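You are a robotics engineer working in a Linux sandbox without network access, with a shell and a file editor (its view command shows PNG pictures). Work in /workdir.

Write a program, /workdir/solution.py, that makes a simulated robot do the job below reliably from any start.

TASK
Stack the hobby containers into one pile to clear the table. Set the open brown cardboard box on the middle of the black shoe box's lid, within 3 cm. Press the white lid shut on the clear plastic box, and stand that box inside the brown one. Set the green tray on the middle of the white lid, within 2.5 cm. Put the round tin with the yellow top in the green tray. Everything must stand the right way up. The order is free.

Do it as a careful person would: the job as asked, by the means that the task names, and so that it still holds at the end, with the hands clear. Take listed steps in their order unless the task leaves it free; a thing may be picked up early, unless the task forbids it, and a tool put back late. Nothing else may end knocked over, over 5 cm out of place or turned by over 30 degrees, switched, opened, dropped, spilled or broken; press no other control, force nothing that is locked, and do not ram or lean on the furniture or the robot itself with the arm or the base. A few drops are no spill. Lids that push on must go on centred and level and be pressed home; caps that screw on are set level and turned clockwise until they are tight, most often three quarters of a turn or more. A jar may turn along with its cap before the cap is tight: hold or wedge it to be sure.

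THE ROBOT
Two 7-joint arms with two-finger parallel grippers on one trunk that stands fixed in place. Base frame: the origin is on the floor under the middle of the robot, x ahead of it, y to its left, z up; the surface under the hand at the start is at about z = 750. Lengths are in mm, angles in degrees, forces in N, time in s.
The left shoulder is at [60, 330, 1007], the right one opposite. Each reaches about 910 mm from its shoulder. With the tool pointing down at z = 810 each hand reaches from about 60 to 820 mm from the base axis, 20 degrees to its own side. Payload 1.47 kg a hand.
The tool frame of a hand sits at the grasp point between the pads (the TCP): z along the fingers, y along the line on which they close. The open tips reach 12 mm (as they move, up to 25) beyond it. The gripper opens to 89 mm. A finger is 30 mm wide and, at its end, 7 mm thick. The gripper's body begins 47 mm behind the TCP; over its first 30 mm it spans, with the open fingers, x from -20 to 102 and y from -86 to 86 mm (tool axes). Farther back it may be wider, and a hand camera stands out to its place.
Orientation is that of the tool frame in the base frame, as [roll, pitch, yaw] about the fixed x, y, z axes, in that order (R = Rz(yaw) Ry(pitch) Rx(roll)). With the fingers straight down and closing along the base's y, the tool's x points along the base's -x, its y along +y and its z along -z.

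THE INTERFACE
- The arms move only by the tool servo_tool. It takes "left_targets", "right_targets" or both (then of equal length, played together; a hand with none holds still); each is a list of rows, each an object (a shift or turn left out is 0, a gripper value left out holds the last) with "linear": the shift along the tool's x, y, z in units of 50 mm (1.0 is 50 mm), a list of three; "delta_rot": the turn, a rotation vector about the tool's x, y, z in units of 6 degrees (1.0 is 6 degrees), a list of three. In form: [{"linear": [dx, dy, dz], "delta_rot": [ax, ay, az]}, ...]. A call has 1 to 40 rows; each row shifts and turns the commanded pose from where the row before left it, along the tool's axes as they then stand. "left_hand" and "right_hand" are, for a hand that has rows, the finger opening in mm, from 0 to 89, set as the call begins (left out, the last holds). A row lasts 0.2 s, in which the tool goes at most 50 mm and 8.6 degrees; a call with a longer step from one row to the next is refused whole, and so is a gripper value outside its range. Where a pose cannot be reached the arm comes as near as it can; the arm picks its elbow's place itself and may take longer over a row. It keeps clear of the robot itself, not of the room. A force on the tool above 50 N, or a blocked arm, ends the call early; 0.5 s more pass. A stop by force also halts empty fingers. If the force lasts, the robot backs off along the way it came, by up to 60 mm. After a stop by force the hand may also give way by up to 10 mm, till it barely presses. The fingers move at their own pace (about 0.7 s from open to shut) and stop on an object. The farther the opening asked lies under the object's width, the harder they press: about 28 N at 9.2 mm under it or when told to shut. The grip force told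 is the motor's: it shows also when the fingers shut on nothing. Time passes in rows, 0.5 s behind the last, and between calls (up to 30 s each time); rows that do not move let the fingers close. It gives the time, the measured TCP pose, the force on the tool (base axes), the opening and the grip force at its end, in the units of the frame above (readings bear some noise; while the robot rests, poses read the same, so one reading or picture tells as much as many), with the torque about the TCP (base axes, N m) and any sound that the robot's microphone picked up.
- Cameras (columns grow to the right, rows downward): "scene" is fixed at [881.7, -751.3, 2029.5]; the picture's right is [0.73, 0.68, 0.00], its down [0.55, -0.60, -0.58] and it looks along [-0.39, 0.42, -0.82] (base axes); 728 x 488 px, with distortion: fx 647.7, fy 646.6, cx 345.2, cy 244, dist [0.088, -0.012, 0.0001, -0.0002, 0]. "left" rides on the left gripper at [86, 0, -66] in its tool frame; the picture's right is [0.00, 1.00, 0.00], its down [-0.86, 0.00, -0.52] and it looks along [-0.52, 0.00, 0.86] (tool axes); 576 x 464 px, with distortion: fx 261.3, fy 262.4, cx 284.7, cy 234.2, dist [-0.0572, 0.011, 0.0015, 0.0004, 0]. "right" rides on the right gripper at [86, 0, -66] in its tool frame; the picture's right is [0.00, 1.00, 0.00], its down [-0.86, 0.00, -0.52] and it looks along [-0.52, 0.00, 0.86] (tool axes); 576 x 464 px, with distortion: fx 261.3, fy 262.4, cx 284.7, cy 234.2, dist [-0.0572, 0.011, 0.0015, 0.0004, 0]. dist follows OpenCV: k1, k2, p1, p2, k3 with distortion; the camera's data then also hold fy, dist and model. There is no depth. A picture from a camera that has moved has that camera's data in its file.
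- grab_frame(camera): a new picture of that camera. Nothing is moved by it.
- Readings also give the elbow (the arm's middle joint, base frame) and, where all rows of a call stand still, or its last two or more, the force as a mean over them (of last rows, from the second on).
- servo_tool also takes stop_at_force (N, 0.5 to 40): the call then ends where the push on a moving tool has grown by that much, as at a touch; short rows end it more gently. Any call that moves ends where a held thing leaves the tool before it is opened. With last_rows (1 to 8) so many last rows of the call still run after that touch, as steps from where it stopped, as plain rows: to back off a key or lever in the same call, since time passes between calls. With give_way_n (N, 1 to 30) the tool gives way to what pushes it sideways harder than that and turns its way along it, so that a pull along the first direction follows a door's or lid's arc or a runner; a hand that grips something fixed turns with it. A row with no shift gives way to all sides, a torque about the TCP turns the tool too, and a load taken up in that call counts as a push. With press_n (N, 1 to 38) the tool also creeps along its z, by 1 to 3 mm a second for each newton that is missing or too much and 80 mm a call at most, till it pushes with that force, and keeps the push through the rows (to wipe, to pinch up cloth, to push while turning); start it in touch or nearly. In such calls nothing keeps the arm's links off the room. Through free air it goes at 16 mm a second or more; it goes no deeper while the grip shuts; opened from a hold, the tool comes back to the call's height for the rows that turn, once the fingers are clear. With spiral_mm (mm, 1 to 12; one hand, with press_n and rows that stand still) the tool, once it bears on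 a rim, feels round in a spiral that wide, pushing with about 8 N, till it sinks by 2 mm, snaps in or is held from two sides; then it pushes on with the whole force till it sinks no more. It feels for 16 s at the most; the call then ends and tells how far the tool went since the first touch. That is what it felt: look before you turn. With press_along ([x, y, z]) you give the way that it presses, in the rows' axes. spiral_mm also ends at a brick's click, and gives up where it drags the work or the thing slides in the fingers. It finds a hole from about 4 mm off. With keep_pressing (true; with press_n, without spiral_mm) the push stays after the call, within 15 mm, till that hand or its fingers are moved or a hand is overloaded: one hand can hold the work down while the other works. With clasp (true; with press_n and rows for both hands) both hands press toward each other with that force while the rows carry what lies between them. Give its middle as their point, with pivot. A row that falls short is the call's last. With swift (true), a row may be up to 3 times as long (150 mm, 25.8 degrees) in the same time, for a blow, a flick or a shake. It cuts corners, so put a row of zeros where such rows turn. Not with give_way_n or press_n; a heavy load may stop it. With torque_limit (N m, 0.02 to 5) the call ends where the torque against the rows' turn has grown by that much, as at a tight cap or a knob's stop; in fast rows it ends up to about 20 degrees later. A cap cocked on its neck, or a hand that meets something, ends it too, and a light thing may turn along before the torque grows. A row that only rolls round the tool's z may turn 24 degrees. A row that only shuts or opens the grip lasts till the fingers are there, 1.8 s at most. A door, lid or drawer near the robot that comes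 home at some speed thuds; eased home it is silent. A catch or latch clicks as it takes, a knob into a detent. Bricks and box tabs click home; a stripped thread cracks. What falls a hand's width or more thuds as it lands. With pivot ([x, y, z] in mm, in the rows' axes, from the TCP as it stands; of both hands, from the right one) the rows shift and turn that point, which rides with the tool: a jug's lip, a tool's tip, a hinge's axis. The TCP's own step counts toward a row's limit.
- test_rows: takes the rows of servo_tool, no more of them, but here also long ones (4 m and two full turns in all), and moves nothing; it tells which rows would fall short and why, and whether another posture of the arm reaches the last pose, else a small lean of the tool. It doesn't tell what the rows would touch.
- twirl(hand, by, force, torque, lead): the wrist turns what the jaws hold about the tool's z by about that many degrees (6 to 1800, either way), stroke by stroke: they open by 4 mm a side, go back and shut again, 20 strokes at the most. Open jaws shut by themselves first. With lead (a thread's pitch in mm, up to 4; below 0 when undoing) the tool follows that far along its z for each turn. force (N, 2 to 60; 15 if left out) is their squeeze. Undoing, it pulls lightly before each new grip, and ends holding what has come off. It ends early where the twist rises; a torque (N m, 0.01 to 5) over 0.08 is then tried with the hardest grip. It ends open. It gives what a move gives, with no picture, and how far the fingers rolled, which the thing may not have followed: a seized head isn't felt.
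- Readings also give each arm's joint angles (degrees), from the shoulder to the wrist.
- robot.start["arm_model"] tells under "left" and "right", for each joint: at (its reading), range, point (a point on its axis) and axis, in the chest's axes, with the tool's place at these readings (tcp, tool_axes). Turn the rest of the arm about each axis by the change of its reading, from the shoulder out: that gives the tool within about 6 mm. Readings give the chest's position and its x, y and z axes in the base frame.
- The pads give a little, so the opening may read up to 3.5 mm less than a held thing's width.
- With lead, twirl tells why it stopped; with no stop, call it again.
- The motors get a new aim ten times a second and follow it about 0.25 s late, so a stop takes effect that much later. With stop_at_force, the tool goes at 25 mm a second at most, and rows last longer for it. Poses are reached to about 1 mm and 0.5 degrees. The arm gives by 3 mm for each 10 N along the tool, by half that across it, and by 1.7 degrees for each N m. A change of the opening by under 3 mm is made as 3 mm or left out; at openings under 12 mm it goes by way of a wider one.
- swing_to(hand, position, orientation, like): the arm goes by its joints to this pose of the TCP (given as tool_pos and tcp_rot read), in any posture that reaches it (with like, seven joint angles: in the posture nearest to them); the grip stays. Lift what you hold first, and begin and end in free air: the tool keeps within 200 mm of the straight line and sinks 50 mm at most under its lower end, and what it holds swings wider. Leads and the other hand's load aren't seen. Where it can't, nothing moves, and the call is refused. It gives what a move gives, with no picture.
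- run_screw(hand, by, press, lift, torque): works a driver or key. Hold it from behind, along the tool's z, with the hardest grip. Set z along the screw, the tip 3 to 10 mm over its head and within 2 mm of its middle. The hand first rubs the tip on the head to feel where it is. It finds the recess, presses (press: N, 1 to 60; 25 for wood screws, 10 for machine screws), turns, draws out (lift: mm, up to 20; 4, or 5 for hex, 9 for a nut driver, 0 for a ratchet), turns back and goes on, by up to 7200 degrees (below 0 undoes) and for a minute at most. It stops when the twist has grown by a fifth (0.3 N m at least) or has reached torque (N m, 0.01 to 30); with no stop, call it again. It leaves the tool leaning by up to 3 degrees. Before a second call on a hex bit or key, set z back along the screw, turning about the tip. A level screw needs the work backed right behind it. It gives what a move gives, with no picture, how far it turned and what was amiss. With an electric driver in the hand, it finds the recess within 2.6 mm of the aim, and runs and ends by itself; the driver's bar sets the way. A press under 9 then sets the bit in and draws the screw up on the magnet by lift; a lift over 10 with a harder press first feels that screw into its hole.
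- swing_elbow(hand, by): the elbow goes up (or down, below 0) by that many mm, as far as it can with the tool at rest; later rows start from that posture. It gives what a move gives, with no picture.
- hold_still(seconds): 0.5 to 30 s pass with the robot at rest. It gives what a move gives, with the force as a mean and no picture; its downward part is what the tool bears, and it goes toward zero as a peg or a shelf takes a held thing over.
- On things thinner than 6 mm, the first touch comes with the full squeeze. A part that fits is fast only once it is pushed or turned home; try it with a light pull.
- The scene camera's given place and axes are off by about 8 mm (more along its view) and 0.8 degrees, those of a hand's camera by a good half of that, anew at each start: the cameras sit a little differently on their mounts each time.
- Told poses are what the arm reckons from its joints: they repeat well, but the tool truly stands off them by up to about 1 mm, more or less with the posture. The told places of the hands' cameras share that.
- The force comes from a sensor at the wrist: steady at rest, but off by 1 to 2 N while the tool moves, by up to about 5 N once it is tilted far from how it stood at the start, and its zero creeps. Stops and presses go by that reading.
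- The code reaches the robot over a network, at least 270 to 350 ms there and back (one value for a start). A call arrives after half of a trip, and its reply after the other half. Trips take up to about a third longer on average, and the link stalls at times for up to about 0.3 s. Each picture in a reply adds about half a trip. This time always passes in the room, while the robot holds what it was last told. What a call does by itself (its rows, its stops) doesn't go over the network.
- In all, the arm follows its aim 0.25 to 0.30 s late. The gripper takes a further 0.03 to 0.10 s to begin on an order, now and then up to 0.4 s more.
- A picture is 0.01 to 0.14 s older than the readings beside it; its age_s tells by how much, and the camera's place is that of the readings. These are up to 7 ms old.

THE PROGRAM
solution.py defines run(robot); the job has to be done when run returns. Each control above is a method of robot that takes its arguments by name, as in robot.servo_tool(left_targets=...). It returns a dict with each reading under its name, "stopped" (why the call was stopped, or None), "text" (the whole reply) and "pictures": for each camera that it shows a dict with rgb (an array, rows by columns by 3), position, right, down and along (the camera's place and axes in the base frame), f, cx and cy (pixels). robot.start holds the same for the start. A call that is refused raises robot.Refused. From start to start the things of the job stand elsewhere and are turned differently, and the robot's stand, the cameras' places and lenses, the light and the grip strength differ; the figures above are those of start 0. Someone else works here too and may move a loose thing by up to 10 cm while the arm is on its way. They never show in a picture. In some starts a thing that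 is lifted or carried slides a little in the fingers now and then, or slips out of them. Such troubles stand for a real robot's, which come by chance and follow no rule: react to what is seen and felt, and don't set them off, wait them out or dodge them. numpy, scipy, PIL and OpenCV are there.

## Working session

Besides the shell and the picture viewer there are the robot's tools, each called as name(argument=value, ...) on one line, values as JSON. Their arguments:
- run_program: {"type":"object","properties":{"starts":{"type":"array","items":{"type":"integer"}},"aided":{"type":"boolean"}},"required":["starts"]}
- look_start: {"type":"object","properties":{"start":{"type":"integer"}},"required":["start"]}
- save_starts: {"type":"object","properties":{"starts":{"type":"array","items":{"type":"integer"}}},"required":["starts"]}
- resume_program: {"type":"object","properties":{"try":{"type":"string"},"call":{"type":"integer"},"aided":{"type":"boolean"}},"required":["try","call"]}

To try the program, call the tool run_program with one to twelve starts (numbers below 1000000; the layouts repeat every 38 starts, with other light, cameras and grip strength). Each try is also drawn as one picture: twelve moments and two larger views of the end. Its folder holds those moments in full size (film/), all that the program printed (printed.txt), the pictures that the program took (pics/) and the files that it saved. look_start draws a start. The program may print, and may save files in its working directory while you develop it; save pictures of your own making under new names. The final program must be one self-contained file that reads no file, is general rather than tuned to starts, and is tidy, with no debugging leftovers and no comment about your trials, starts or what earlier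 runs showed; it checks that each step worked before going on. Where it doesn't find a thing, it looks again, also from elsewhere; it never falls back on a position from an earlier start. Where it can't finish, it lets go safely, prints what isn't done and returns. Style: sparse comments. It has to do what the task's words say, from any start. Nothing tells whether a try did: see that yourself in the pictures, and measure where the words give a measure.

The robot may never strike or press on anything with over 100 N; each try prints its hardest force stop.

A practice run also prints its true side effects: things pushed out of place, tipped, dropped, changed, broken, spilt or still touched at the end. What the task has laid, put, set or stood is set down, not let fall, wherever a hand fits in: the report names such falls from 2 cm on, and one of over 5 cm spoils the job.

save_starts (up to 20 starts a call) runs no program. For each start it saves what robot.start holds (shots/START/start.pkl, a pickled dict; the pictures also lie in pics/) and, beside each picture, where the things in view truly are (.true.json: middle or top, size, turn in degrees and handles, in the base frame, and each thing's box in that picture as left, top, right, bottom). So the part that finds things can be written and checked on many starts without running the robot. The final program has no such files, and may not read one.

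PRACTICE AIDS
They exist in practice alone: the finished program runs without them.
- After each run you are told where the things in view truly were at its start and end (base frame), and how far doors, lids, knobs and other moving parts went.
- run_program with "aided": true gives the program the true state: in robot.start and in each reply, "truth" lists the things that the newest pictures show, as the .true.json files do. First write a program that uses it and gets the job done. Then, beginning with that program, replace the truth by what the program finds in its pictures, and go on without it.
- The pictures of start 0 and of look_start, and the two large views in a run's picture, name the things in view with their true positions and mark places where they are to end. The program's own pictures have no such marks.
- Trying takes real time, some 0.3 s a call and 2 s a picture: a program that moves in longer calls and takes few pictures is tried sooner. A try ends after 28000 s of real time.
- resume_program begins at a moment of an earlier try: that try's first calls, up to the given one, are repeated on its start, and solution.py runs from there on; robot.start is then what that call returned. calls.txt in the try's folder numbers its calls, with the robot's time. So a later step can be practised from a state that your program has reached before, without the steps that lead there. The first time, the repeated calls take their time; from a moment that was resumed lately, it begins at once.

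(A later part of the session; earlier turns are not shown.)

```bash
cd /workdir && cat src/b_vision.py
```

```text
# ---------------------------------------------------------------- seeing

MOUNT_SLACK = (5, 5, 8, 0.5, 0.5, 0.5)
FLAT = (30, 30, 1e-3, 1e-3, 1e-3, 10)
LEVEL = (30, 30, 8, 1e-3, 1e-3, 10)
LOOSE = (30, 30, 8, 5, 5, 10)
GRASPED = (4, 3, 3, 2, 2, 1)
SLID = (3, 0.5, 4, 3, 4, 0.5)


def sample(image, uv, how=cv2.INTER_LINEAR):
    return cv2.remap(image, uv.astype(np.float32), None, how)


class View:
    """One picture of a hand camera. `mount` is that camera's offset from its told place."""

    def __init__(self, picture, mount, tool, opening):
        self.picture, self.mount = picture, mount
        self.rgb = cv2.GaussianBlur(picture['rgb'].astype(np.float32), (0, 0), 0.7)
        self.told = Pose(picture['position'], np.stack([picture[k] for k in ('right', 'down', 'along')], 1))
        self.tones = {}
        self.free = np.zeros(self.rgb.shape[:2], np.uint8)
        self.free[4:-30, 4:-4] = 1
        y, z = opening / 2, fingertip(opening)
        finger = ((y - 4, z + 4), (y + 12, z + 4), (y - 4, z - 60), (y + 20, z - 60))
        knuckle = ((y, z - 42), (y + 26, z - 42), (0, z - 80), (max(y + 26, 55), z - 80))
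        for side, part in product((1, -1), (finger, knuckle)):
            self.hide(tool @ [(x, side * a, b) for x in (-18, 19) for a, b in part])

    def hide(self, points, margin=0):
        outline = cv2.convexHull(self.project(points).astype(np.int32))
        cv2.fillConvexPoly(self.free, outline, 0)
        if margin:
            cv2.polylines(self.free, [outline], True, 0, 2 * margin)

    def rays(self, points, mount=None):
        """Undistorted image coordinates and depths."""
        camera = self.told @ Pose().varied(self.mount if mount is None else mount)
        local = (points - camera.p) @ camera.R
        depth = np.maximum(local[..., 2], 5)
        return np.clip(local[..., :2] / depth[..., None], -3, 3), depth

    def project(self, points, mount=None):
        x, y = np.moveaxis(self.rays(points, mount)[0], -1, 0)
        lens, r = self.picture, x * x + y * y
        k1, k2, p1, p2, k3 = lens['dist']
        gain = 1 + r * (k1 + r * (k2 + r * k3))
        return np.stack([(x * gain + 2 * p1 * x * y + p2 * (r + 2 * x * x)) * lens['f'] + lens['cx'],
                         (y * gain + 2 * p2 * x * y + p1 * (r + 2 * y * y)) * lens['fy'] + lens['cy']], -1)

    def tone(self, thing):
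        if thing not in self.tones:
            self.tones[thing] = thing.tone(self.rgb).astype(np.float32)
        return self.tones[thing]

    def colours(self, points):
        """The pixels at those of the points that are in sight."""
        uv = self.project(points)[None]
        return sample(self.rgb, uv)[sample(self.free, uv, cv2.INTER_NEAREST) > 0]

    def edges(self, thing, pose, reach, mount=None):
        """Searches across the thing's expected outline, `reach` pixels each way, for its edge.

        Gives the outline's points that are in sight (in the thing's frame), where their edges are seen,
        the normals (scaled down for near points) and whether the edge is distinct.
        """
        corners = cv2.convexHull(self.rays(pose @ thing.hull, mount)[0].astype(np.float32), returnPoints=False)
        loop = thing.hull[np.append(corners, corners[0])]
        length = np.r_[0, np.cumsum(np.linalg.norm(np.diff(loop, axis=0), axis=1))]
        stations = (np.arange(160) + 0.5) / 160 * length[-1]
        points, ahead = (np.stack([np.interp(stations + d, length, c) for c in loop.T], 1) for d in (0, 0.3))
        uv = self.project(pose @ points, mount)
        along = self.project(pose @ ahead, mount) - uv
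        along /= np.linalg.norm(along, axis=1, keepdims=True) + 1e-9
        scale = np.maximum(1, 200 / self.rays(pose @ points, mount)[1])[:, None]
        across = along[:, ::-1] * [1, -1] * scale
        steps = np.arange(-reach - 3, reach + 3.1, 0.5)
        lines = uv[:, None] + steps[:, None] * across[:, None]
        seen = sample(self.free, lines[:, ::3], cv2.INTER_NEAREST).all(1)
        profile = np.mean([sample(self.tone(thing), lines + d * along[:, None]) for d in (-1.2, 0, 1.2)], 0)
        drop, steps = profile[:, :-6] - profile[:, 6:], steps[3:-3]
        row = np.arange(len(drop))
        best = np.argmax((drop * np.exp(-0.6 * (steps / reach) ** 2))[:, 2:-2], 1) + 2
        best += (drop[row, best + 1] > drop[row, best]).astype(int) - (drop[row, best - 1] > drop[row, best])
        a, b, c = (drop[row, best + k] for k in (-1, 0, 1))
        offset = steps[best] + 0.5 * np.clip((a - c) / np.minimum(2 * (a - 2 * b + c), -1e-6), -0.5, 0.5)
        return points[seen], (uv + offset[:, None] * across)[seen], (across / scale ** 2)[seen], b[seen] > 0.04

    def misfit(self, pose, edges, mount=None):
        points, uv, normals, _ = edges
        return ((self.project(pose @ points, mount) - uv) * normals).sum(1)

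    def match(self, thing, pose):
        """How well the picture bears out the pose, from 0 to 1. It must be pinned along both axes."""
        edges = self.edges(thing, pose, 4)
        points, distinct = edges[0], edges[3]
        if len(points) < 20:
            return 0.0
        hits = distinct & (abs(self.misfit(pose, edges)) < 1.5)
        beyond = abs(points[:, :2]) - thing.half
        for axis in (0, 1):
            sides = [(beyond.argmax(1) == axis) & (points[:, axis] * s > 0) for s in (1, -1)]
            if max(hits[side].sum() / (side.sum() + 2) for side in sides) < 0.45:
                return 0.0
        return hits.mean() * min(1.0, 0.7 + len(points) / 400)

    def plausible(self, thing, pose, expected=False):
        """Whether the colours fit inside the outline and, for a thing found anew on the table, around it."""
        grid = [(x * thing.half[0], y * thing.half[1], thing.height)
                for x, y in product(np.linspace(-0.7, 0.7, 9), repeat=2)]
        inside = self.colours(pose @ grid)
        coloured = len(inside) < 8 or thing.colour(inside).mean() > (0.3 if thing.clear else 0.65)
        if pose.p[2] > TABLE + 50:
            return coloured or thing.clear
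        around = self.colours(pose @ ring(thing.height, *(2 * thing.half + 40), thing.half.min()))
        return coloured and (expected or bare_table(around).sum() > 0.27 * len(around))

    def shows_table(self, points):
        """True for points behind which the bare table is seen, so that nothing can be there."""
        uv = self.project(points)[None]
        return (bare_table(sample(self.rgb, uv)) & (sample(self.free, uv, cv2.INTER_NEAREST) > 0))[0]

    def outlines(self, hulls, count=48):
        """Pixels round the outline of each of many sets of points, and the outward normals there."""
        uv = self.project(hulls).astype(np.float32)
        compass = np.float32([unit(a)[:2] for a in range(0, 361, 15)])
        loop = np.take_along_axis(uv, (uv @ compass.T).argmax(1)[..., None], 1)
        length = np.cumsum(np.linalg.norm(np.diff(loop, axis=1, prepend=loop[:, :1]), axis=2) + 1e-3, 1)
        lap = 2 * np.arange(len(loop))[:, None]
        known, wanted = (lap + length / length[:, -1:]).ravel(), lap + (np.arange(count) + 0.5) / count
        here, ahead = (np.dstack([np.interp(wanted + d, known, loop[..., k].ravel()) for k in (0, 1)])
                       for d in (0, 0.002))
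        along = (ahead - here) / (np.linalg.norm(ahead - here, axis=2, keepdims=True) + 1e-9)
        return here, along[..., ::-1] * [1, -1]

    def candidates(self, thing, area, count=4, cell=4.0):
        """Likely level poses in an area (middle, half sizes), by a template search in the view from above."""
        (x, y, z), (dx, dy) = area
        xs, ys = np.arange(x - dx, x + dx, cell), np.arange(y - dy, y + dy, cell)
        grid = np.dstack([*np.meshgrid(xs, ys), np.full((len(ys), len(xs)), z + thing.height)])
        uv = self.project(grid)
        free = cv2.erode(sample(self.free, uv, cv2.INTER_NEAREST), np.ones((3, 3), np.uint8))
        free &= (self.rays(grid)[1] > 20) & (np.linalg.norm(grid - self.told.p, axis=2) < 800)
        tone = cv2.GaussianBlur(sample(self.tone(thing), uv), (0, 0), 0.8)
        gy, gx = np.gradient(tone)
        weight = free / np.maximum(np.hypot(gx, gy), 0.04)
        inflow = -np.gradient(gx * weight, axis=1) - np.gradient(gy * weight, axis=0)
        outline = ring(*thing.rings[0])[:, :2].astype(np.float32) / cell
        field = (inflow / cv2.arcLength(outline, True)
                 + 0.5 * free * thing.colour(sample(self.rgb, uv)) / cv2.contourArea(outline)).astype(np.float32)
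        middle = int(np.linalg.norm(thing.half) / cell) + 2
        yaws = [0] if thing.round else range(0, 180, 5)
        scores = []
        for yaw in yaws:
            template = np.zeros((2 * middle + 1,) * 2, np.uint8)
            corners = (outline @ rot('z', yaw)[:2, :2].T + middle) * 16
            cv2.fillConvexPoly(template, corners.round().astype(np.int32), 255, cv2.LINE_AA, 4)
            scores.append(cv2.filter2D(field, -1, template / np.float32(255), borderType=cv2.BORDER_CONSTANT))
        best, turn = np.max(scores, 0), np.argmax(scores, 0)
        for _ in range(count):
            j, i = np.unravel_index(best.argmax(), best.shape)
            if best[j, i] < 0.35:
                break
            pose = Pose([xs[i], ys[j], z], rot('z', yaws[turn[j, i]]))
            yield pose
            if not thing.round and thing.half.min() > 0.8 * thing.half.max():
                yield pose.turned(90)
            cv2.circle(best, (int(i), int(j)), 7, 0, -1)


def fit(thing, guess, views, slack, frame=None, start=0, calibrate=False):
    """The pose near `guess` that fits the outlines in the views; with `calibrate`, also the camera's mount.

    `slack` is the expected shift along, and turn about, the axes of `frame`.
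    """
    mount = views[0].mount
    frame = frame or Pose(guess.p)
    spread = np.array([*slack, *(MOUNT_SLACK if calibrate else ())], float)
    x = np.zeros(len(spread)) + start

    def unpack(x):
        return frame @ Pose().varied(x[:6]) @ frame.inverse() @ guess, (x[6:] if calibrate else mount)

    for reach in (14, 10, 6, 4, 3):
        edges = [view.edges(thing, unpack(x)[0], reach, unpack(x)[1]) for view in views]
        distinct = np.concatenate([e[3] for e in edges])
        if distinct.sum() < 12:
            break

        def misfit(x):
            pose, offset = unpack(x)
            return np.concatenate([view.misfit(pose, e, offset) for view, e in zip(views, edges)])[distinct]

        error = misfit(x)
        slopes = np.stack([(misfit(x + d) - error) / 0.01 for d in 0.01 * np.eye(len(x))], 1)
        step = np.zeros(len(x))
        for scale in np.geomspace(reach / 2, reach / 7, 6):
            weight = 0.45 / (1 + ((error + slopes @ step) / scale) ** 2)
            step = -np.linalg.solve(slopes.T * weight @ slopes + np.diag(spread ** -2),
                                    slopes.T @ (weight * error) + x / spread ** 2)
        x += step
    return unpack(x) if calibrate else unpack(x)[0]


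def track(view, thing, guess, tool, slack):
    """The pose of a held thing, or None. A large slide is believed only if it fits clearly better."""
    score, best = 0.35, None
    for start in (np.zeros(6), *(9 * s * np.eye(6)[axis] for axis, s in product((2, 3, 4), (1, -1)))):
        pose = fit(thing, guess, [view], slack, tool, start)
        match = view.match(thing, pose)
        if match > score + 0.15:
            score, best = match, pose
        if score > 0.7:
            break
    return best


def follow(view, thing):
    """The pose of a thing that stands level in the pile, or None."""
    pose = fit(thing, thing.pose, [view], FLAT)
    if view.match(thing, pose) > 0.5:
        return pose
    for start in view.candidates(thing, (thing.pose.p, (280, 280))):
        pose = fit(thing, start, [view], FLAT)
        if view.match(thing, pose) > 0.75 and view.plausible(thing, pose):
            return pose
    return None


def locate(view, thing, areas, guess=None, least=0.55):
    """The pose of a thing at rest in one of the areas, or None. It is level unless the picture says otherwise."""
    def judge(pose):
        pose = fit(thing, pose, [view], LOOSE)
        expected = guess is not None and pose.apart(guess) < 25
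        return view.plausible(thing, pose, expected) * (view.match(thing, pose) - 0.012 * max(0, pose.tilt - 4)), pose

    score, pose = judge(guess) if guess else (0, None)
    if score < 0.85:
        others = [judge(fit(thing, start, [view], LEVEL)) for area in areas for start in view.candidates(thing, area)]
        score, pose = max([(score, pose)] + others, key=lambda found: found[0])
    if score < least:
        return None
    z = min((middle[2] for middle, _ in areas), key=lambda z: abs(z - pose.p[2]))
    if thing.flat and abs(z - pose.p[2]) < 9:
        level = fit(thing, pose.level(z), [view], FLAT)
        if view.match(thing, level) > (0.5 if pose.tilt < 5 else score - 0.12):
            return level
    return pose


def agreement(thing, views, middles, turns, reach):
    """For many poses at once, how much contrast the views show across the outline, `reach` mm each way."""
    corners = thing.body[::1 + len(thing.body) // 40] - thing.height / 2 * UP
    hulls = middles[:, None] + corners @ turns.transpose(0, 2, 1)
    score = -0.03 * np.maximum(0, TABLE - 3 - hulls[..., 2].min(1))
    if thing.shiny:
        # Only metal that faces upward stands out; the rest mirrors the table.
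        upward = turns[:, 2] @ (corners / abs(corners).max(0)).T
        hulls = np.where(upward[..., None] > -0.1, hulls, np.take_along_axis(hulls, upward.argmax(1)[:, None, None], 1))
    for view in views:
        uv, normals = view.outlines(hulls)
        step = normals * np.maximum(1.2, reach * view.picture['f'] / view.rays(middles)[1])[:, None, None]
        contrast = thing.contrast(sample(view.rgb, uv - step), sample(view.rgb, uv + step))
        score += np.where(sample(view.free, uv, cv2.INTER_NEAREST), contrast, 0.2).mean(1) / len(views)
    return score


def search(thing, views, middle, spread):
    """The score and pose of a thing that may lie any way up, by a random search that narrows in."""
    random = np.random.default_rng(0)
    middles = middle + np.multiply(spread, random.uniform(-1, 1, (32000, 3)))
    votes = sum(thing.hint(sample(view.rgb, view.project(middles)[None]))[0].astype(float) for view in views)
    middles = middles[np.argsort(-(votes + 1.5 * random.random(len(votes))) * (middles[:, 2] > TABLE))[:6000]]
    angles = random.uniform(0, 360, middles.shape)
    angles[:, 1] = random.choice([0, 0, 40, 65, 90, 115, 140, 180, 180], len(angles)) + random.normal(0, 10, len(angles))
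    turns = Rotation.from_euler('zxz', angles, degrees=True)
    for keep, reach in zip(np.geomspace(400, 3, 14).astype(int), np.geomspace(14, 1.2, 14)):
        brood = max(1, min(200, 3000 // len(middles)))
        parents = np.repeat(np.arange(len(middles)), brood)
        steps = reach * random.uniform(0.2, 1.2, (len(parents), 1)) * random.normal(size=(2, len(parents), 3))
        steps[:, ::brood] = 0
        middles = middles[parents] + 0.7 * steps[0]
        turns = Rotation.from_rotvec(steps[1] / thing.half.mean()) * turns[parents]
        scores = agreement(thing, views, middles, turns.as_matrix(), reach).reshape(-1, brood)
        best = np.argsort(-scores.max(1))[:keep]
        chosen = best * brood + scores.argmax(1)[best]
        middles, turns = middles[chosen], turns[chosen]
    return scores.max(), Pose(middles[0], turns[0].as_matrix()).back(thing.height / 2)


def shows_tabs(lid, pose, views):
    """Whether the two tabs of a lid's underside stand out above what the pose takes for its top."""
    tabs = pose @ list(product((-84.5, 84.5), np.linspace(-18, 18, 5), (20, 22, 24, 26)))
    grey = []
    for view in views:
        outline = cv2.convexHull(view.project(pose @ lid.hull).astype(np.float32))
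        beyond = [cv2.pointPolygonTest(outline, uv.tolist(), True) < -1.8 for uv in view.project(tabs)]
        white = view.colours(pose @ ring(14, 100, 50, 20))
        if any(beyond) and len(white):
            pixels = view.colours(tabs[beyond])
            grey += list((greyness(pixels) > 0.6) & (pixels.min(-1) > 0.55 * np.median(white.min(-1))))
    return sum(grey) > 0.45 * len(grey) + 2


def yellowness(tin, pose, views):
    """How yellow the face is that the pose takes for the tin's top; None if no view has it in sight."""
    face = pose @ np.vstack([ring(24, d, d, d / 2) for d in (20, 50)])
    sights = [view.told.p - face.mean(0) for view in views]
    pixels = [view.colours(face) for view, sight in zip(views, sights) if sight @ pose.R[:, 2] > 0.1 * np.linalg.norm(sight)]
    return np.median(tin.tone(np.vstack(pixels))) if sum(map(len, pixels)) else None
```

```bash
cd /workdir && cat src/c_arm.py
```

```text
# ---------------------------------------------------------------- moving

class Arm:
    """One arm with its camera."""

    def __init__(self, robot, side):
        self.robot, self.side = robot, side
        self.sign = 1 if side == 'left' else -1
        self.shoulder = np.add(robot.start['chest position'], robot.start['arm_model'][side]['point'][0])
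        self.rest = Pose([340, self.sign * 450, 1100], down(0))
        self.mount = np.zeros(6)
        self.load = self.held = None
        self.read(robot.start)

    def read(self, reply):
        self.tool = Pose(reply[self.side + '_tool_pos'], rot('xyz', reply[self.side + '_tcp_rot']))
        self.opening = reply[self.side + '_gripper_width']
        self.told = reply.get('text') or ''

    def look(self):
        picture = self.robot.grab_frame(camera=self.side)['pictures'][self.side]
        return View(picture, self.mount, self.tool, self.opening)

    def azimuth(self, pose):
        return bearing(pose.p - self.shoulder)

    def radius(self, pose):
        return np.linalg.norm((pose.p - self.shoulder)[:2])

    def twist(self, pose):
        return wrap(heading(pose.R) - self.azimuth(pose))

    def stretch(self, pose):
        """Distance from the shoulder to the nearest place that the wrist's first joint can take."""
        wrist = pose.back(247).p - self.shoulder
        along = wrist @ pose.R[:, 2]
        return np.hypot(np.linalg.norm(wrist - along * pose.R[:, 2]) - 76, along)

    def effort(self, pose):
        twist, radius = abs(self.twist(pose)), self.radius(pose)
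        return (0.3 * twist + 10 * max(0, twist - 145) + 0.2 * radius + 2 * max(0, 300 - radius)
                + 10 * max(0, self.stretch(pose + 30 * UP) - STRETCH + 5))

    def reachable(self, pose):
        """The pose, shifted toward or away from the shoulder as far as reach demands."""
        outward = unit(self.azimuth(pose))
        pose = pose + outward * max(0, 260 - self.radius(pose))
        while self.stretch(pose) > STRETCH and self.radius(pose) > 300:
            pose = pose + -4 * outward
        return pose

    def rows(self, start, end, step):
        """A straight move whose turn goes the way round that keeps the wrist within its range."""
        a, b = (self.azimuth(pose) + self.twist(pose) for pose in (start, end))
        first = rot('z', -a) @ start.R
        lean = Rotation.from_matrix(first.T @ rot('z', -b) @ end.R).as_rotvec()
        turn = abs(b - a) + np.degrees(np.linalg.norm(lean))
        count = int(np.ceil(max(1, np.linalg.norm(end.p - start.p) / step, turn / 8.4)))
        rows, R = [], start.R
        for t in np.arange(1, count + 1) / count:
            then = rot('z', a + t * (b - a)) @ first @ Rotation.from_rotvec(t * lean).as_matrix()
            rows.append({'linear': ((end.p - start.p) @ R / count / 50).tolist(),
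                         'delta_rot': (Rotation.from_matrix(R.T @ then).as_rotvec(degrees=True) / 6).tolist()})
            R = then
        return rows

    def servo(self, rows, opening=None, **options):
        """Plays the rows and gives the reason if they were stopped. Notices a lost load."""
        if opening is not None:
            options[self.side + '_hand'] = float(opening)
        stop = ''
        for i in range(0, len(rows), 40):
            reply = self.robot.servo_tool(**{self.side + '_targets': rows[i:i + 40]}, **options)
            self.read(reply)
            stop = reply['stopped'] or ''
            if stop:
                break
        if self.load and ('left the tool' in stop or self.opening < self.load.gauge[0]):
            thing, self.load = self.load, None
            thing.pose = (self.tool @ self.held).level(TABLE + 100)
            raise Setback(f'the {thing.name} slipped out')
        return stop

    def at(self, pose, within):
        return np.linalg.norm(self.tool.p - pose.p) < within and self.tool.angle_to(pose) < within / 2

    def move(self, *poses, step=45, opening=None):
        rows = [row for start, end in zip((self.tool, *poses), poses) for row in self.rows(start, end, step)]
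        stop = self.servo(rows + STILL, opening)
        if not stop and not self.at(poses[-1], 3):
            stop = self.servo(self.rows(self.tool, poses[-1], 15) + STILL)
        if stop or not self.at(poses[-1], 6):
            raise Setback(f'the {self.side} arm did not get through')

    def feel(self, pose, force, step=2):
        """Goes slowly toward the pose; true if something was touched on the way."""
        return bool(self.servo(self.rows(self.tool, pose, step), stop_at_force=force))

    def press(self, force):
        """Presses along the fingers; true if something snaps."""
        self.servo(STILL * 8, press_n=force)
        return 'snap' in self.told

    def ease_off(self):
        self.servo(self.rows(self.tool, self.tool.back(30), 6) + STILL)

    def grip(self, opening):
        self.servo(STILL * 3, opening)

    def travel(self, pose, opening=None):
        """Goes to a pose in free air, passing above everything on the table."""
        start, end = self.tool, self.reachable(pose)
        z = max(SAFE_Z, min(start.p[2], end.p[2]))
        over = [self.reachable(p.at_height(z)) for p in (start, end) if p.p[2] < z and start.apart(end) > 30]
        self.move(*over, end, opening=opening)

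    @property
    def parked(self):
        return self.at(self.rest, 8)

    def park(self):
        if not self.parked:
            self.travel(self.rest)

    def unfold(self):
        """Swings to the resting place in a posture from which the whole table can be worked."""
        try:
            self.read(self.robot.swing_to(hand=self.side, position=self.rest.p.tolist(), orientation=[180, 0, 0],
                                          like=[0, -20, 0, 110, 0, 90, 0]))
        except self.robot.Refused:
            return False
        return self.parked

    def viewpoint(self, thing, turn=0, farther=0):
        """A pose from which the camera has the whole thing in sight."""
        top = thing.pose + thing.height * UP
        tilt = np.clip((self.radius(top) - 600) / 6, 0, 35)
        R = down(self.azimuth(top), tilt) @ rot('z', -turn)
        return Pose(top.p, R).back(thing.sight + farther)

    def lookouts(self):
        """Poses that between them show this arm's part of the table."""
        return [Pose([x, self.sign * y, z], down(self.sign * way, tilt)) for x, y, z, way, tilt in (
            (480, 480, 1200, 90, 0), (560, 250, 1180, 0, 25), (400, 450, 1180, 0, 0),
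            (470, 150, 1180, -45, 0), (600, 480, 1150, 10, 25), (640, 150, 1130, -20, 30))]
```

```bash
cd /workdir && cat src/d_job.py
```

```text
# ---------------------------------------------------------------- the job

class Job:
    TRIES = 6

    def __init__(self, robot):
        self.left, self.right = self.arms = Arm(robot, 'left'), Arm(robot, 'right')
        self.things = self.shoe, self.box, self.tub, self.lid, self.tray, self.tin = make_things()
        self.pile = []
        self.album = []
        self.origin = None
        self.shut = False

    def steps(self):
        return (('get both hands and cameras ready', self.prepare),
                ('set the brown box on the shoe box', lambda: self.stack(self.box, 15, (0, 90, 180, 270))),
                ('stand the clear box in the brown one', lambda: self.stack(self.tub, 25, (0, 180))),
                ('press the white lid shut', self.close_tub),
                ('set the green tray on the lid', lambda: self.stack(self.tray, 12, (0, 180))),
                ('put the tin in the tray', lambda: self.stack(self.tin, 28, (90, 270))))

    def retry(self, action):
        for _ in range(self.TRIES):
            try:
                return action()
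            except Setback as setback:
                print(f'Trying again: {setback}.')
                reason, self.album = setback, []
                self.recover()
        raise Unfinished(reason)

    def use(self, arm):
        for other in self.arms:
            if other is not arm:
                other.park()
        return arm

    def nearest(self, pose):
        return min(self.arms, key=lambda arm: arm.radius(pose))

    # Finding things

    def areas(self):
        """Where a thing can lie: on the table, on the shoe box or in the brown one, and on top of the pile."""
        areas = [((600, 0, TABLE), (500, 800))]
        for base in dict.fromkeys(self.pile[1:2] + self.pile[-1:]):
            areas.append((base.pose.p + base.floor * UP, (280, 240)))
        return areas

    def spot(self, view, thing, guess=None, least=0.55):
        pose = follow(view, thing) if thing in self.pile else locate(view, thing, self.areas(), guess, least)
        if pose:
            thing.renew(pose, view)
        return pose is not None

    def spot_base(self, view, thing):
        """Renews the pose of the pile's top from what shows of it beside the thing."""
        view.hide(thing.pose @ np.vstack([thing.hull, thing.hull * [1, 1, 0]]), 5)
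        return self.spot(view, self.pile[-1])

    def inspect(self, arm, thing):
        """Looks at a thing from close by and renews its pose; false if it isn't there."""
        for _ in range(3):
            expected = thing.pose
            self.use(arm).travel(arm.viewpoint(thing))
            if not self.spot(arm.look(), thing, expected):
                return False
            if np.linalg.norm(thing.pose.p - expected.p) < 45:
                break
        return True

    def overviews(self, first):
        """Pictures of the table: those at hand, then new ones from either side, then all with less demand."""
        yield from ((arm, view, 0.8) for arm, view in reversed(self.album) if arm is first)
        fresh = []
        for arm in sorted(self.arms, key=lambda arm: arm is not first):
            for pose in arm.lookouts():
                self.use(arm).travel(pose)
                fresh.append((arm, arm.look()))
                self.album = self.album[-5:] + fresh[-1:]
                yield *fresh[-1], 0.8
        yield from ((arm, view, 0.55) for arm, view in fresh)

    def find(self, thing):
        """Looks where the thing was last, then all over the table."""
        arm = self.left if thing in (self.shoe, self.box, self.tin) else self.right
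        if thing.pose and self.inspect(arm if thing.pose.p[1] * arm.sign > -150 else self.nearest(thing.pose), thing):
            return
        for arm, view, least in self.overviews(arm):
            if self.spot(view, thing, least=least) and self.inspect(arm, thing):
                return
        raise Unfinished(f'the {thing.name} is not to be seen standing upright')

    def calibrate(self, arm, thing):
        """Finds how the camera sits on the hand, from pictures of one thing taken with the hand turned about."""
        self.find(thing)
        views = []
        for turn, farther in ((0, 0), (-110, 0), (0, 170), (110, 0)):
            self.use(arm).travel(arm.viewpoint(thing, turn, farther))
            view = arm.look()
            if self.spot(view, thing, thing.pose):
                views.append((view, thing.pose))
        if len(views) >= 3:
            middle = Pose(np.mean([pose.p for _, pose in views], 0), views[0][1].R).level(TABLE)
            views = [view for view, _ in views]
            for start in (middle, middle.turned(90)):
                pose, arm.mount[:] = fit(thing, start, views, FLAT, calibrate=True)
                if min(view.match(thing, pose) for view in views) > 0.55:
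                    thing.pose = pose
                    return
        arm.mount[:] = 0
        raise Setback(f'the {arm.side} camera\'s pictures of the {thing.name} do not agree')

    def prepare(self):
        waiting = [self.right, self.left]
        for _ in range(3):
            waiting = [arm for arm in waiting if not arm.unfold()]
        self.retry(lambda: self.calibrate(self.right, self.tub))
        self.retry(lambda: self.calibrate(self.left, self.box))
        self.retry(lambda: self.find(self.shoe))
        self.pile.append(self.shoe)

    # Picking up and setting down

    def crowding(self, thing, tool):
        """A cost for a hand that comes near other things, or a finger that comes down on something."""
        span = 45 + thing.opening / 2
        body = tool @ list(product((-42, 0, 50, 105), (-span, 0, span), (-47, -100)))
        cost = 0.0
        for other in self.things:
            if other.pose and other is not thing:
                local = other.pose.inverse() @ body
                gap = np.max(np.c_[abs(local[:, :2]) - other.half, local[:, 2] - other.height], 1).min()
                cost += 20 * max(0, 25 - gap)
        lanes = product((-15, 0, 15), (1, -1), (6, 12, 18))
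        feet = tool @ [(x, side * (thing.opening / 2 + y), fingertip(thing.opening)) for x, side, y in lanes]
        outside = (abs(thing.pose.inverse() @ feet)[:, :2] > thing.half + 3).any(1)
        if outside.any() and thing.pose.p[2] < TABLE + 50:
            cost += 8 * (~bare_table(thing.view.colours(feet[outside] * [1, 1, 0] + TABLE * UP))).sum()
        return cost

    def plan(self, thing, turns):
        """The easiest arm and grasp, and the turn about the vertical that the thing gets on the pile."""
        base = self.pile[-1]
        lengthwise = (self.shoe if base is self.box else base).pose.yaw
        options = []
        for grasp, cost in thing.grasps:
            tool = thing.pose @ grasp
            cost += self.crowding(thing, tool)
            for arm, turn in product(self.arms, turns):
                yaw = lengthwise + turn - heading(grasp.R)
                there = Pose(base.pose.p + base.floor * UP, rot('z', yaw)) @ grasp
                options.append((cost + arm.effort(tool) + arm.effort(there), arm, grasp, yaw - base.pose.yaw))
        return min(options, key=lambda option: option[0])[1:]

    def confirm(self, arm, thing, within):
        """Looks again on the way in and follows small changes."""
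        before = thing.pose
        if not self.spot(arm.look(), thing, before):
            raise Setback(f'the {thing.name} is no longer where it was seen')
        if thing.pose.apart(before) > within or abs(wrap(thing.pose.yaw - before.yaw)) > 8:
            raise Setback(f'the {thing.name} has been moved')

    def pick(self, arm, thing, grasp):
        """Takes hold of the thing."""
        self.use(arm).travel((thing.pose @ grasp).back(thing.sight), thing.opening)
        self.confirm(arm, thing, 20)
        tips = (grasp @ [0, 0, fingertip(thing.opening)])[2]
        arm.move((thing.pose @ grasp).back((thing.height + 16 - tips) / -grasp.R[2, 2]), step=30)
        self.confirm(arm, thing, 10)
        tool = thing.pose @ grasp
        if thing is self.lid:
            # Its rim stands only 3 mm above its middle, so the inner finger has to bear on that.
            arm.move(tool.back(9), step=10)
            if not arm.feel(tool.back(-7), 2):
                raise Setback('the lid was not felt under the finger')
            arm.servo(STILL * 4, 0, press_n=3)
        else:
            arm.move(Pose(tool.back((tool.p - arm.tool.p) @ tool.R[:, 2]).p, tool.R), step=10)
            if arm.feel(tool, 3, step=4) and np.linalg.norm(arm.tool.p - tool.p) > 4:
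                raise Setback(f'a finger met something beside the {thing.name}')
            arm.grip(thing.squeeze)
        held = track(arm.look(), thing, thing.pose, arm.tool, GRASPED)
        if not thing.gauge[0] <= arm.opening <= thing.gauge[1] or not held:
            raise Setback(f'the {thing.name} is not held as it should be')
        arm.load, arm.held, self.origin, thing.pose = thing, arm.tool.inverse() @ held, arm.tool, held

    def carry(self, arm, end):
        lifted = arm.reachable(arm.tool.at_height(max(end.p[2], arm.tool.p[2] + 55)))
        arm.move(arm.tool + 12 * UP, step=4)
        arm.move(lifted, step=25)
        arm.move(end, step=30)

    def put(self, arm, thing, turn, shift):
        """Carries the thing over the pile, corrects for how it lies in the hand by then, and sets it down."""
        base, held = self.pile[-1], arm.held

        def goal():
            seat = base.pose.level(base.pose.p[2] + base.floor).turned(turn)
            return Pose(seat @ shift, seat.R)

        hover = goal() @ held.inverse() + (base.height - base.floor + 45) * UP
        if thing is self.lid:
            # Held off to the side, the lid leaves the clear box in sight.
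            hover = hover + hover.R[:, 1] * np.sign(held.p[1]) * 85 + 10 * UP
        self.carry(arm, arm.reachable(hover))
        view = arm.look()
        thing.pose = track(view, thing, arm.tool @ held, arm.tool, SLID) or arm.tool @ held
        self.spot_base(view, thing)
        tool = goal() @ thing.pose.inverse() @ arm.tool
        wall = base.height - base.floor
        arm.move(tool.at_height(arm.tool.p[2]), tool + (wall + 24) * UP, step=12)
        touched = arm.feel(tool + -12 * UP, 1 if thing is self.lid else 2)
        if touched and arm.tool.p[2] > tool.p[2] + 5:
            touched = arm.feel(tool + -12 * UP, 2)
        if not touched or 5 < wall < arm.tool.p[2] - tool.p[2] + 4:
            raise Setback(f'the {thing.name} did not come to rest on the {base.name}')
        thing.pose = goal()
        self.let_go(arm)

    def let_go(self, arm):
        thing, arm.load = arm.load, None
        arm.grip(thing.release)
        arm.move(arm.tool.back(thing.height + 20), step=15)

    def recover(self):
        """Sets a load back where it was taken, and gets the hands up and out of the way."""
        for arm in self.arms:
            try:
                if arm.load:
                    self.carry(arm, arm.reachable(self.origin.at_height(max(arm.tool.p[2] + 55, self.origin.p[2]))))
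                    arm.move(self.origin + 25 * UP, step=25)
                    arm.feel(self.origin + -10 * UP, 2)
                    self.let_go(arm)
            except Setback:
                if arm.load:
                    arm.feel(arm.tool.at_height(TABLE), 2, step=4)
                    arm.load = None
            self.withdraw(arm)

    def withdraw(self, arm):
        try:
            if arm.tool.p[2] < SAFE_Z:
                arm.grip(min(89, arm.opening + (14 if arm.opening > 60 else 0 if arm.opening > 19 else 20)))
                arm.move(arm.reachable(arm.tool.back(70)), step=15)
        except Setback:
            pass

    def place(self, thing, tolerance, turns, tilt=3):
        """Moves the thing until it is seen to sit on top of the pile."""
        base = self.pile[-1]
        self.find(thing)
        if self.sits(thing, tolerance, tilt):
            return
        if thing is self.lid and thing.pose.R[2, 0] > 0:
            thing.pose = thing.pose.turned(180)
        arm, grasp, turn = self.plan(thing, turns)
        # The lid fits too closely to be aimed home. It is laid on overhanging the near side and the end
        # with the long tab (on which it stood raised), and is then nudged in.
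        shift = [-3.5, 4 * np.sign(grasp.p[1]), 0] if thing is self.lid else [0, 0, 0]
        self.pick(arm, thing, grasp)
        self.put(arm, thing, turn, shift)
        self.find(thing)
        if thing is not self.lid:
            self.spot_base(thing.view, thing)
        if not self.sits(thing, tolerance, tilt):
            raise Setback(f'the {thing.name} does not sit right on the {base.name}')

    def sits(self, thing, tolerance, tilt):
        base = self.pile[-1]
        return (thing.pose.apart(base.pose) < tolerance and thing.pose.tilt < tilt
                and abs(thing.pose.p[2] - base.pose.p[2] - base.floor) < 3 + tilt)

    def stack(self, thing, tolerance, turns):
        self.retry(lambda: self.place(thing, tolerance, turns, 6))
        self.pile.append(thing)

    # The lid

    def easiest(self, point, ways):
        arm, pose = min(((arm, Pose(point, down(way))) for arm, way in product(self.arms, ways)),
                        key=lambda option: option[0].effort(option[1]) + 80 * option[0].parked)
        return self.use(arm), pose

    def nudge(self, axis, side, rim):
        """Pushes one side of the loose lid inward with the back of a finger, till its skirt drops over the rim."""
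        lid = self.lid.pose
        outward = side * unit(lid.yaw + 90 * axis)
        edge = lid.at_height(rim + fingertip(0) - 5).p + outward * self.lid.half[axis]
        arm, pose = self.easiest(edge, (bearing(outward) + 90, bearing(outward) - 90))
        start = pose + 24 * outward
        arm.travel(start + 40 * UP, 0)
        if arm.feel(start, 3, step=5):
            raise Setback('a finger met something beside the lid')
        arm.feel(pose + 1 * outward, 8)
        arm.move(start, start + 40 * UP, step=15)

    def lid_level(self, arm, pose):
        """Height of the lid's middle, by touch."""
        if not arm.feel(pose + -10 * UP, 2):
            raise Setback('the lid was not felt under the fingers')
        return arm.tool.p[2] - fingertip(0)

    def press(self, rim):
        """Presses the lid home, if it is felt to lie down on the rim; false if it still rides on its skirt."""
        arm, pose = self.easiest(self.lid.pose.at_height(rim + 4.5 + fingertip(0)).p,
                                 self.lid.pose.yaw + np.arange(0, 360, 90))
        arm.travel(pose + 35 * UP, 0)
        arm.move(pose + 14 * UP, step=12)
        loose = self.lid_level(arm, pose)
        if loose > rim + 7:
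            arm.move(pose + 35 * UP, step=15)
            return False
        self.shut = any(arm.press(force) for force in (20, 30, 38))
        arm.ease_off()
        arm.move(pose + 12 * UP, step=6)
        self.shut |= self.lid_level(arm, pose) < min(loose - 1.2, rim + 3.6)
        arm.move(pose + 35 * UP, step=15)
        return self.shut

    def seat_lid(self):
        if self.shut:
            return
        rim = self.tub.pose.p[2] + self.tub.height
        self.place(self.lid, 30, (0, 180), 16)
        pushed = []
        for _ in range(8):
            lid = self.lid.pose
            rise = 2 * self.lid.half * lid.R[2, :2]
            if abs(rise).max() < 6 and self.press(rim):
                return
            sides = sorted(product((0, 1), (1, -1)), key=lambda s: s[1] * rise[s[0]] + 5 * pushed.count(s))
            pushed.append(sides[0])
            self.nudge(*sides[0], rim)
            self.find(self.lid)
            self.tub.pose = Pose(self.lid.pose.level(self.tub.pose.p[2]).p, self.tub.pose.R)
        raise Setback('the lid has not gone down on the rim')

    def close_tub(self):
        self.retry(self.seat_lid)
        z = self.tub.pose.p[2] + self.tub.height - 10.5
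        self.retry(lambda: self.find(self.lid))
        self.lid.pose = fit(self.lid, self.lid.pose.level(z), [self.lid.view], FLAT)
        self.tub.pose = self.lid.pose.at_height(self.tub.pose.p[2])
        self.pile.append(self.lid)

    def clear_hands(self):
        self.recover()
        for arm in self.arms:
            try:
                arm.park()
            except Setback:
                arm.unfold()


def run(robot):
    job = Job(robot)
    todo = list(job.steps())
    try:
        while todo:
            todo[0][1]()
            todo.pop(0)
        print('The pile is complete.')
    except (Unfinished, robot.Refused) as reason:
        print(f'Stopped: {reason}. Not done: ' + '; '.join(name for name, _ in todo) + '.')
    job.clear_hands()
```

```bash
cd /workdir && for f in dev/wrap.py dev/build.sh dev/rs.py dev/e23.py dev/t8.py dev/sum.py dev/lg.sh dev/ed.py dev/call.sh dev/mo.py; do echo "#### $f"; cat $f; done
```

```text
#### dev/wrap.py


# ======== dev wrapper
import pickle as _pk, sys as _sys, traceback as _tb
_LOG=open('log.txt','w'); _TR={}; _N=[0]; _T=[0]
_NAMES={'black shoe box':'shoe box','brown box':'kit box','clear box':'lidded parts box','white lid':'lid','green tray':'parts tray','round tin':'tin of beeswax'}
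def _log(*a): _print('%6.1f'%_T[0],*[np.round(x,1).tolist() if isinstance(x,(np.ndarray,np.floating,float)) else x for x in a],file=_LOG,flush=True)
_print=print
def _say(*a): _log('SAY',*a); _print(*a)
def _err(thing,pose):
    if pose is None: return 'NONE'
    s='%s y%.1f t%.1f'%(pose.p.round(1).tolist(),pose.yaw,pose.tilt); t=_TR.get(_NAMES[thing.name])
    if t:
        c=np.array(t['centre']); d=(pose@[0,0,t['size'][2]/2]-c)@rot('z',t['yaw'])
        s+=' ERR %s %.1f (true t%d)'%(d.round(1).tolist(),0 if thing.round else wrap(pose.yaw-t['yaw'],180),t['tilt'])
    return s
class _Robot:
    def __init__(s,r): s.r=r; s.start=r.start; s.Refused=r.Refused
    def __getattr__(s,n):
        def call(**k):
            r=getattr(s.r,n)(**k); _T[0]=r.get('time_s',_T[0])
            for t in r.get('truth',[]):
                if 'centre' in t: _TR[t['name']]=t
            if n=='servo_tool':
                a='left' if 'left_targets' in k else 'right'
                snd=[l for l in r['text'].split('\n') if l.startswith('heard')]
                _log('   ',a[0],len(k[a+'_targets']),{q:v for q,v in k.items() if 'targets' not in q} or '',r[a+'_tool_pos'],r[a+'_tcp_rot'],'F',r.get(a+'_mean force',r[a+'_wrist_force']),'w',r[a+'_gripper_width'],(r['stopped'] or '')[11:75],snd or '')
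            return r
        return call
def _hook(cls,name,f):
    old=getattr(cls,name)
    def new(*a,**k):
        r=old(*a,**k); f(r,*a,**k); return r
    setattr(cls,name,new)
def _looked(v,arm):
    v.n=_N[0]; _N[0]+=1; v.why=_sys._getframe(2).f_code.co_name
    _pk.dump(dict(pictures={arm.side:v.picture},p=arm.tool.p,R=arm.tool.R,w=arm.opening,mount=arm.mount.copy(),truth=list(_TR.values())),open('s%03d_%s.pkl'%(v.n,v.why),'wb'))
_hook(Arm,'look',_looked)
_hook(Job,'plan',lambda r,j,t,*a:_log('PLAN',t.name,r[0].side,r[1].p,'head',heading((t.pose@r[1]).R),'tilt',180-r[1].tilt))
_hook(Job,'calibrate',lambda r,j,arm,t:_log('CAL',arm.side,np.round(arm.mount,2).tolist(),_err(t,t.pose)))
_hook(Job,'lid_level',lambda r,j,*a:_log('LEVEL',r-j.tub.pose.p[2]-61))
_hook(Job,'nudge',lambda r,j,*a:_log('NUDGE',a[:2]))
_hook(Job,'let_go',lambda r,j,*a:_log('LETGO'))
_locate,_track,_run,_follow=locate,track,run,follow
def follow(v,t,*a,**k):
    p=_follow(v,t,*a,**k); _log('FOLLOW',v.n,v.why,t.name,'%.2f'%(v.match(t,p) if p else 0),_err(t,p)); return p
def locate(v,t,*a,**k):
    p=_locate(v,t,*a,**k); _log('SEE',v.n,v.why,t.name,'%.2f'%(v.match(t,p) if p else 0),_err(t,p)); return p
def track(v,t,*a,**k):
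    p=_track(v,t,*a,**k); _log('TRACK',v.n,v.why,t.name,'%.2f'%(v.match(t,p) if p else 0),_err(t,p)); return p
def run(robot):
    import builtins
    globals()['print']=lambda *a,**k:_print(*a,**k) if k else _say(*a)
    try: _run(_Robot(robot))
    except Exception: _log('CRASH',_tb.format_exc()); raise
#### dev/build.sh
#!/bin/bash
cd /workdir; cat src/a_base.py src/b_vision.py src/c_arm.py src/d_job.py > dev/final.py
if [ "$1" = final ]; then cp dev/final.py solution.py; else cat dev/final.py dev/wrap.py > solution.py; fi
python -m pyflakes dev/final.py 2>/dev/null; python -c "import ast;ast.parse(open('solution.py').read())"; wc -l dev/final.py
#### dev/rs.py

# ======== resume helpers
def _resume(robot, mounts, pile=()):
    st=robot.start
    if 'arm_model' not in st:
        st['arm_model']={s:{'point':[[60,g*330,0]]} for s,g in (('left',1),('right',-1))}; _log('no arm model')
    job=Job(robot); job.right.mount[:],job.left.mount[:]=mounts
    robot.grab_frame(camera='scene')
    if 'shoe box' not in _TR and 'box lid' in _TR: _TR['shoe box']=dict(_TR['box lid'],size=[317,199,0])
    for t in job.things:
        tr=_TR.get(_NAMES[t.name])
        if tr:
            c=np.array(tr['centre'],float); c[2]-=tr['size'][2]/2
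            if t is job.shoe: c[2]=750
            t.pose=Pose(c,rot('z',tr['yaw']))
    job.pile=[job.shoe]+[getattr(job,n) for n in pile]
    return job
_M={2:([2.94,-2.75,2.95,-0.21,0.4,0.18],[-5.05,-1.23,-3.81,0.05,0.18,0.19]),
    22:([2.51,0.51,11.66,0.26,0.67,0.37],[-3.62,2.09,-2.43,-0.09,0.47,0.36]),
    3:([3.57,-3.6,1.53,0.01,0.01,-0.06],[1.81,-3.26,-6.9,-0.35,-0.14,-0.08])}
def _which(robot):
    robot.grab_frame(camera='scene'); c=_TR['kit box']['centre']
    return min(((2,(411,461.8)),(22,(416.8,432)),(3,(331.8,477.1))),key=lambda s:np.hypot(c[0]-s[1][0],c[1]-s[1][1]))[0]
#### dev/e23.py

# ======== data: drop things on the way and picture them
def _job(robot):
    import time
    rng=np.random.default_rng(int(time.time()*1000)%2**31)
    job=Job(robot); job.prepare()
    def truth(t):
        for k in range(1): robot.grab_frame(camera='scene')
        return _TR[_NAMES[t.name]]
    def drop(t,turns):
        job.find(t); arm,grasp,turn=job.plan(t,turns); job.pick(arm,t,grasp)
        base=job.pile[-1]; seat=base.pose.level(base.pose.p[2]+base.floor).turned(turn)
        end=arm.reachable(seat@arm.held.inverse()+(base.height-base.floor+45)*UP)
        start=arm.reachable(arm.tool.at_height(end.p[2])); arm.move(arm.tool+12*UP,step=4); arm.move(start,step=25)
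        rows=arm.rows(start,end,20); k=int(len(rows)*rng.uniform(0.3,0.95)); arm.servo(rows[:k]+STILL)
        # hang it down a little, as a thing does that slides out
        ang=rng.uniform(10,55)*(np.sign(arm.held.p[1]) if t is not job.tin else rng.choice([-1,1]))
        if t in (job.box,job.tub): ang*=0.6
        c=(arm.tool@arm.held).p; lift=abs(np.sin(np.radians(ang)))*t.half[1]*1.6
        arm.move(arm.tool+lift*UP)
        arm.move(Pose(arm.tool.p,arm.tool.R@rot('x',ang)))
        c=(arm.tool@arm.held).p; arm.load=None; arm.grip(min(89,arm.opening+12)); arm.servo(STILL*5)
        arm.move(Pose(arm.tool.p+60*UP,down(heading(arm.tool.R))),opening=89)
        mid=Pose([*c[:2],820])
        for a in (0,120,240):
            way=arm.azimuth(mid)+a
            p=Pose(mid.p+110*unit(way),down(arm.azimuth(mid)+wrap(a)*0.75)).at_height(1170)
            arm.travel(p); v=arm.look()
        tr=truth(t); _log('DROP',t.name,'first view',v.n-2,'at',c,'true',tr['centre'],tr['yaw'],tr['tilt'])
        c2=np.array(tr['centre'],float)
        if c2[2]<700: return None
        for turn in (0,-110,110):
            R=down(arm.azimuth(Pose(c2)),np.clip((arm.radius(Pose(c2))-600)/6,0,35))@rot('z',-turn)
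            p=Pose(c2,R).back(t.sight+30); arm.travel(p.at_height(max(p.p[2],1010))); arm.look()
        t.pose=Pose([*c2[:2],c2[2]-t.height/2],rot('z',tr['yaw']))
        return tr['tilt']<8
    def attempt(t,turns):
        try: return drop(t,turns)
        except (Setback,Unfinished) as e:
            _log('EXP fail',str(e)); job.recover(); return None
    steps=job.steps(); plan=[(job.box,(0,90,180,270)),(job.tub,(0,180)),(job.lid,(0,180)),(job.tray,(0,180)),(job.tin,(90,270))]
    try:
        for k,(t,turns) in enumerate(plan):
            if k>=2 or rng.random()<(0.3,0.45)[k]:
                ok=attempt(t,turns)
                if not ok:
                    if k==0: break
                    if k==1 or k==2:
                        for u,tu in plan[3:]: attempt(u,tu)
                        break
                    continue
            if k<4: steps[k+1][1]()
    except Unfinished as e: _log('EXP stop',str(e))
_run=_job
#### dev/t8.py
import sys; sys.path.insert(0,'/workdir/dev')
from sr import cases,extra,tile,load,TH,glob,time,np,cv2
import final as F
for d,n,k,at,ct,tilt in [*cases(),*extra()]:
    if len(sys.argv)>1 and n not in sys.argv[1:]: continue
    V=[load(glob.glob(d+'/s%03d_*'%(k+i))[0])[0] for i in (range(6) if '031' in d else (3,1,2,0,1,2))]; t=TH[n]; t0=time.time()
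    s,p=F.search(t,V[:3],np.array([*at[:2],860]),(330,330,120)); c=p@[0,0,t.height/2]
    s2,p2=F.search(t,V[3:],c,35); c2=p2@[0,0,t.height/2]
    up=p2 if p2.tilt<90 else p2.flipped(t.height)
    x=F.shows_tabs(t,up,V[3:]) if n=='lid' else [F.yellowness(t,q,V[3:]) for q in (up,up.flipped(24))] if n=='tin' else ''
    print(d[-2:],n,'true t',tilt,'| far %.2f'%s,(c-ct).round(),'t%.0f'%p.tilt,'| near %.2f'%s2,(c2-ct).round(1),'t%.0f'%p2.tilt,'%.1fs'%(time.time()-t0),x,flush=True)
#### dev/sum.py
import sys,glob,re,pickle,numpy as np
for d in sorted(glob.glob(f'/workdir/runs/{sys.argv[1]}_*'),key=lambda s:int(s.split('start')[-1])):
    L=open(d+'/log.txt').read().split('\n'); out=[]; slip=None
    for i,l in enumerate(L):
        t=l[:6].strip()
        if 'left the tool' in l:
            m=re.search(r'\[([-\d., ]+)\]',l); out.append('z%.0f'%eval(m.group(1))[2])
        if ' SAY ' in l:
            s=l.split('SAY ')[1].replace('Trying again: ','').replace('the ','')[:60]; out.append(t+' '+s); slip='slipped' in l
        elif 'CRASH' in l or 'Error' in l: out.append(l[:100])
        elif 'NUDGE' in l: out.append('N')
        elif 'LEVEL' in l: out.append('L'+l.split()[-1])
        elif slip and 'true t' in l: out.append('->'+l.split('true ')[1][:-1]); slip=False
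    print(d.split('start')[-1]+':',' '.join(out))
#### dev/lg.sh
#!/bin/bash
# dev/lg.sh run_start t0 t1 [s]   (s: hide servo lines)
awk -v a=$2 -v b=$3 '$1+0>=a && $1+0<=b' /workdir/runs/$1/log.txt | { if [ -n "$4" ]; then grep -vE "^ *[0-9.]+     [lr] "; else cat; fi; } | sed -E "s/\(.*hand\): the force on the tool changed.*/TOUCH/; s/'(left|right)_hand'/h/; s/stop_at_force/saf/" | tr -s ' ' | cut -c1-170
#### dev/ed.py
A,B,C,D=('/workdir/src/%s.py'%n for n in ('a_base','b_vision','c_arm','d_job'))
W='/workdir/dev/wrap.py'
def sub(f,a,b,n=1):
    s=open(f).read(); assert s.count(a)==n,(f,a,s.count(a)); open(f,'w').write(s.replace(a,b))
def between(f,a,b,new):
    s=open(f).read(); i=s.index(a); j=s.index(b,i) if b else len(s); open(f,'w').write(s[:i]+new+s[j:])
#### dev/call.sh
#!/bin/bash
# first call at or after time t
grep -E "[0-9]" /workdir/runs/$1/calls.txt | awk -v t=$2 '{ for(i=1;i<=NF;i++) if ($i ~ /^[0-9]+\.[0-9]+$/) { if ($i+0>=t) {print; exit}; break } }'
#### dev/mo.py
"""montage of pkl pictures: mo.py out.png cols scale pkl..."""
import sys,pickle,numpy as np,cv2
out,cols,S=sys.argv[1],int(sys.argv[2]),float(sys.argv[3]); ims=[]
for f in sys.argv[4:]:
    d=pickle.load(open(f,'rb')); im=list(d['pictures'].values())[0]['rgb'][...,::-1]
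    im=cv2.resize(im,None,fx=S,fy=S,interpolation=cv2.INTER_AREA if S<1 else cv2.INTER_CUBIC).copy()
    cv2.putText(im,f.split('runs/')[-1][:-4],(5,14),0,0.45,(0,0,255),1); ims.append(im)
while len(ims)%cols: ims.append(ims[0]*0)
cv2.imwrite(out,np.vstack([np.hstack(ims[i:i+cols]) for i in range(0,len(ims),cols)]))
```

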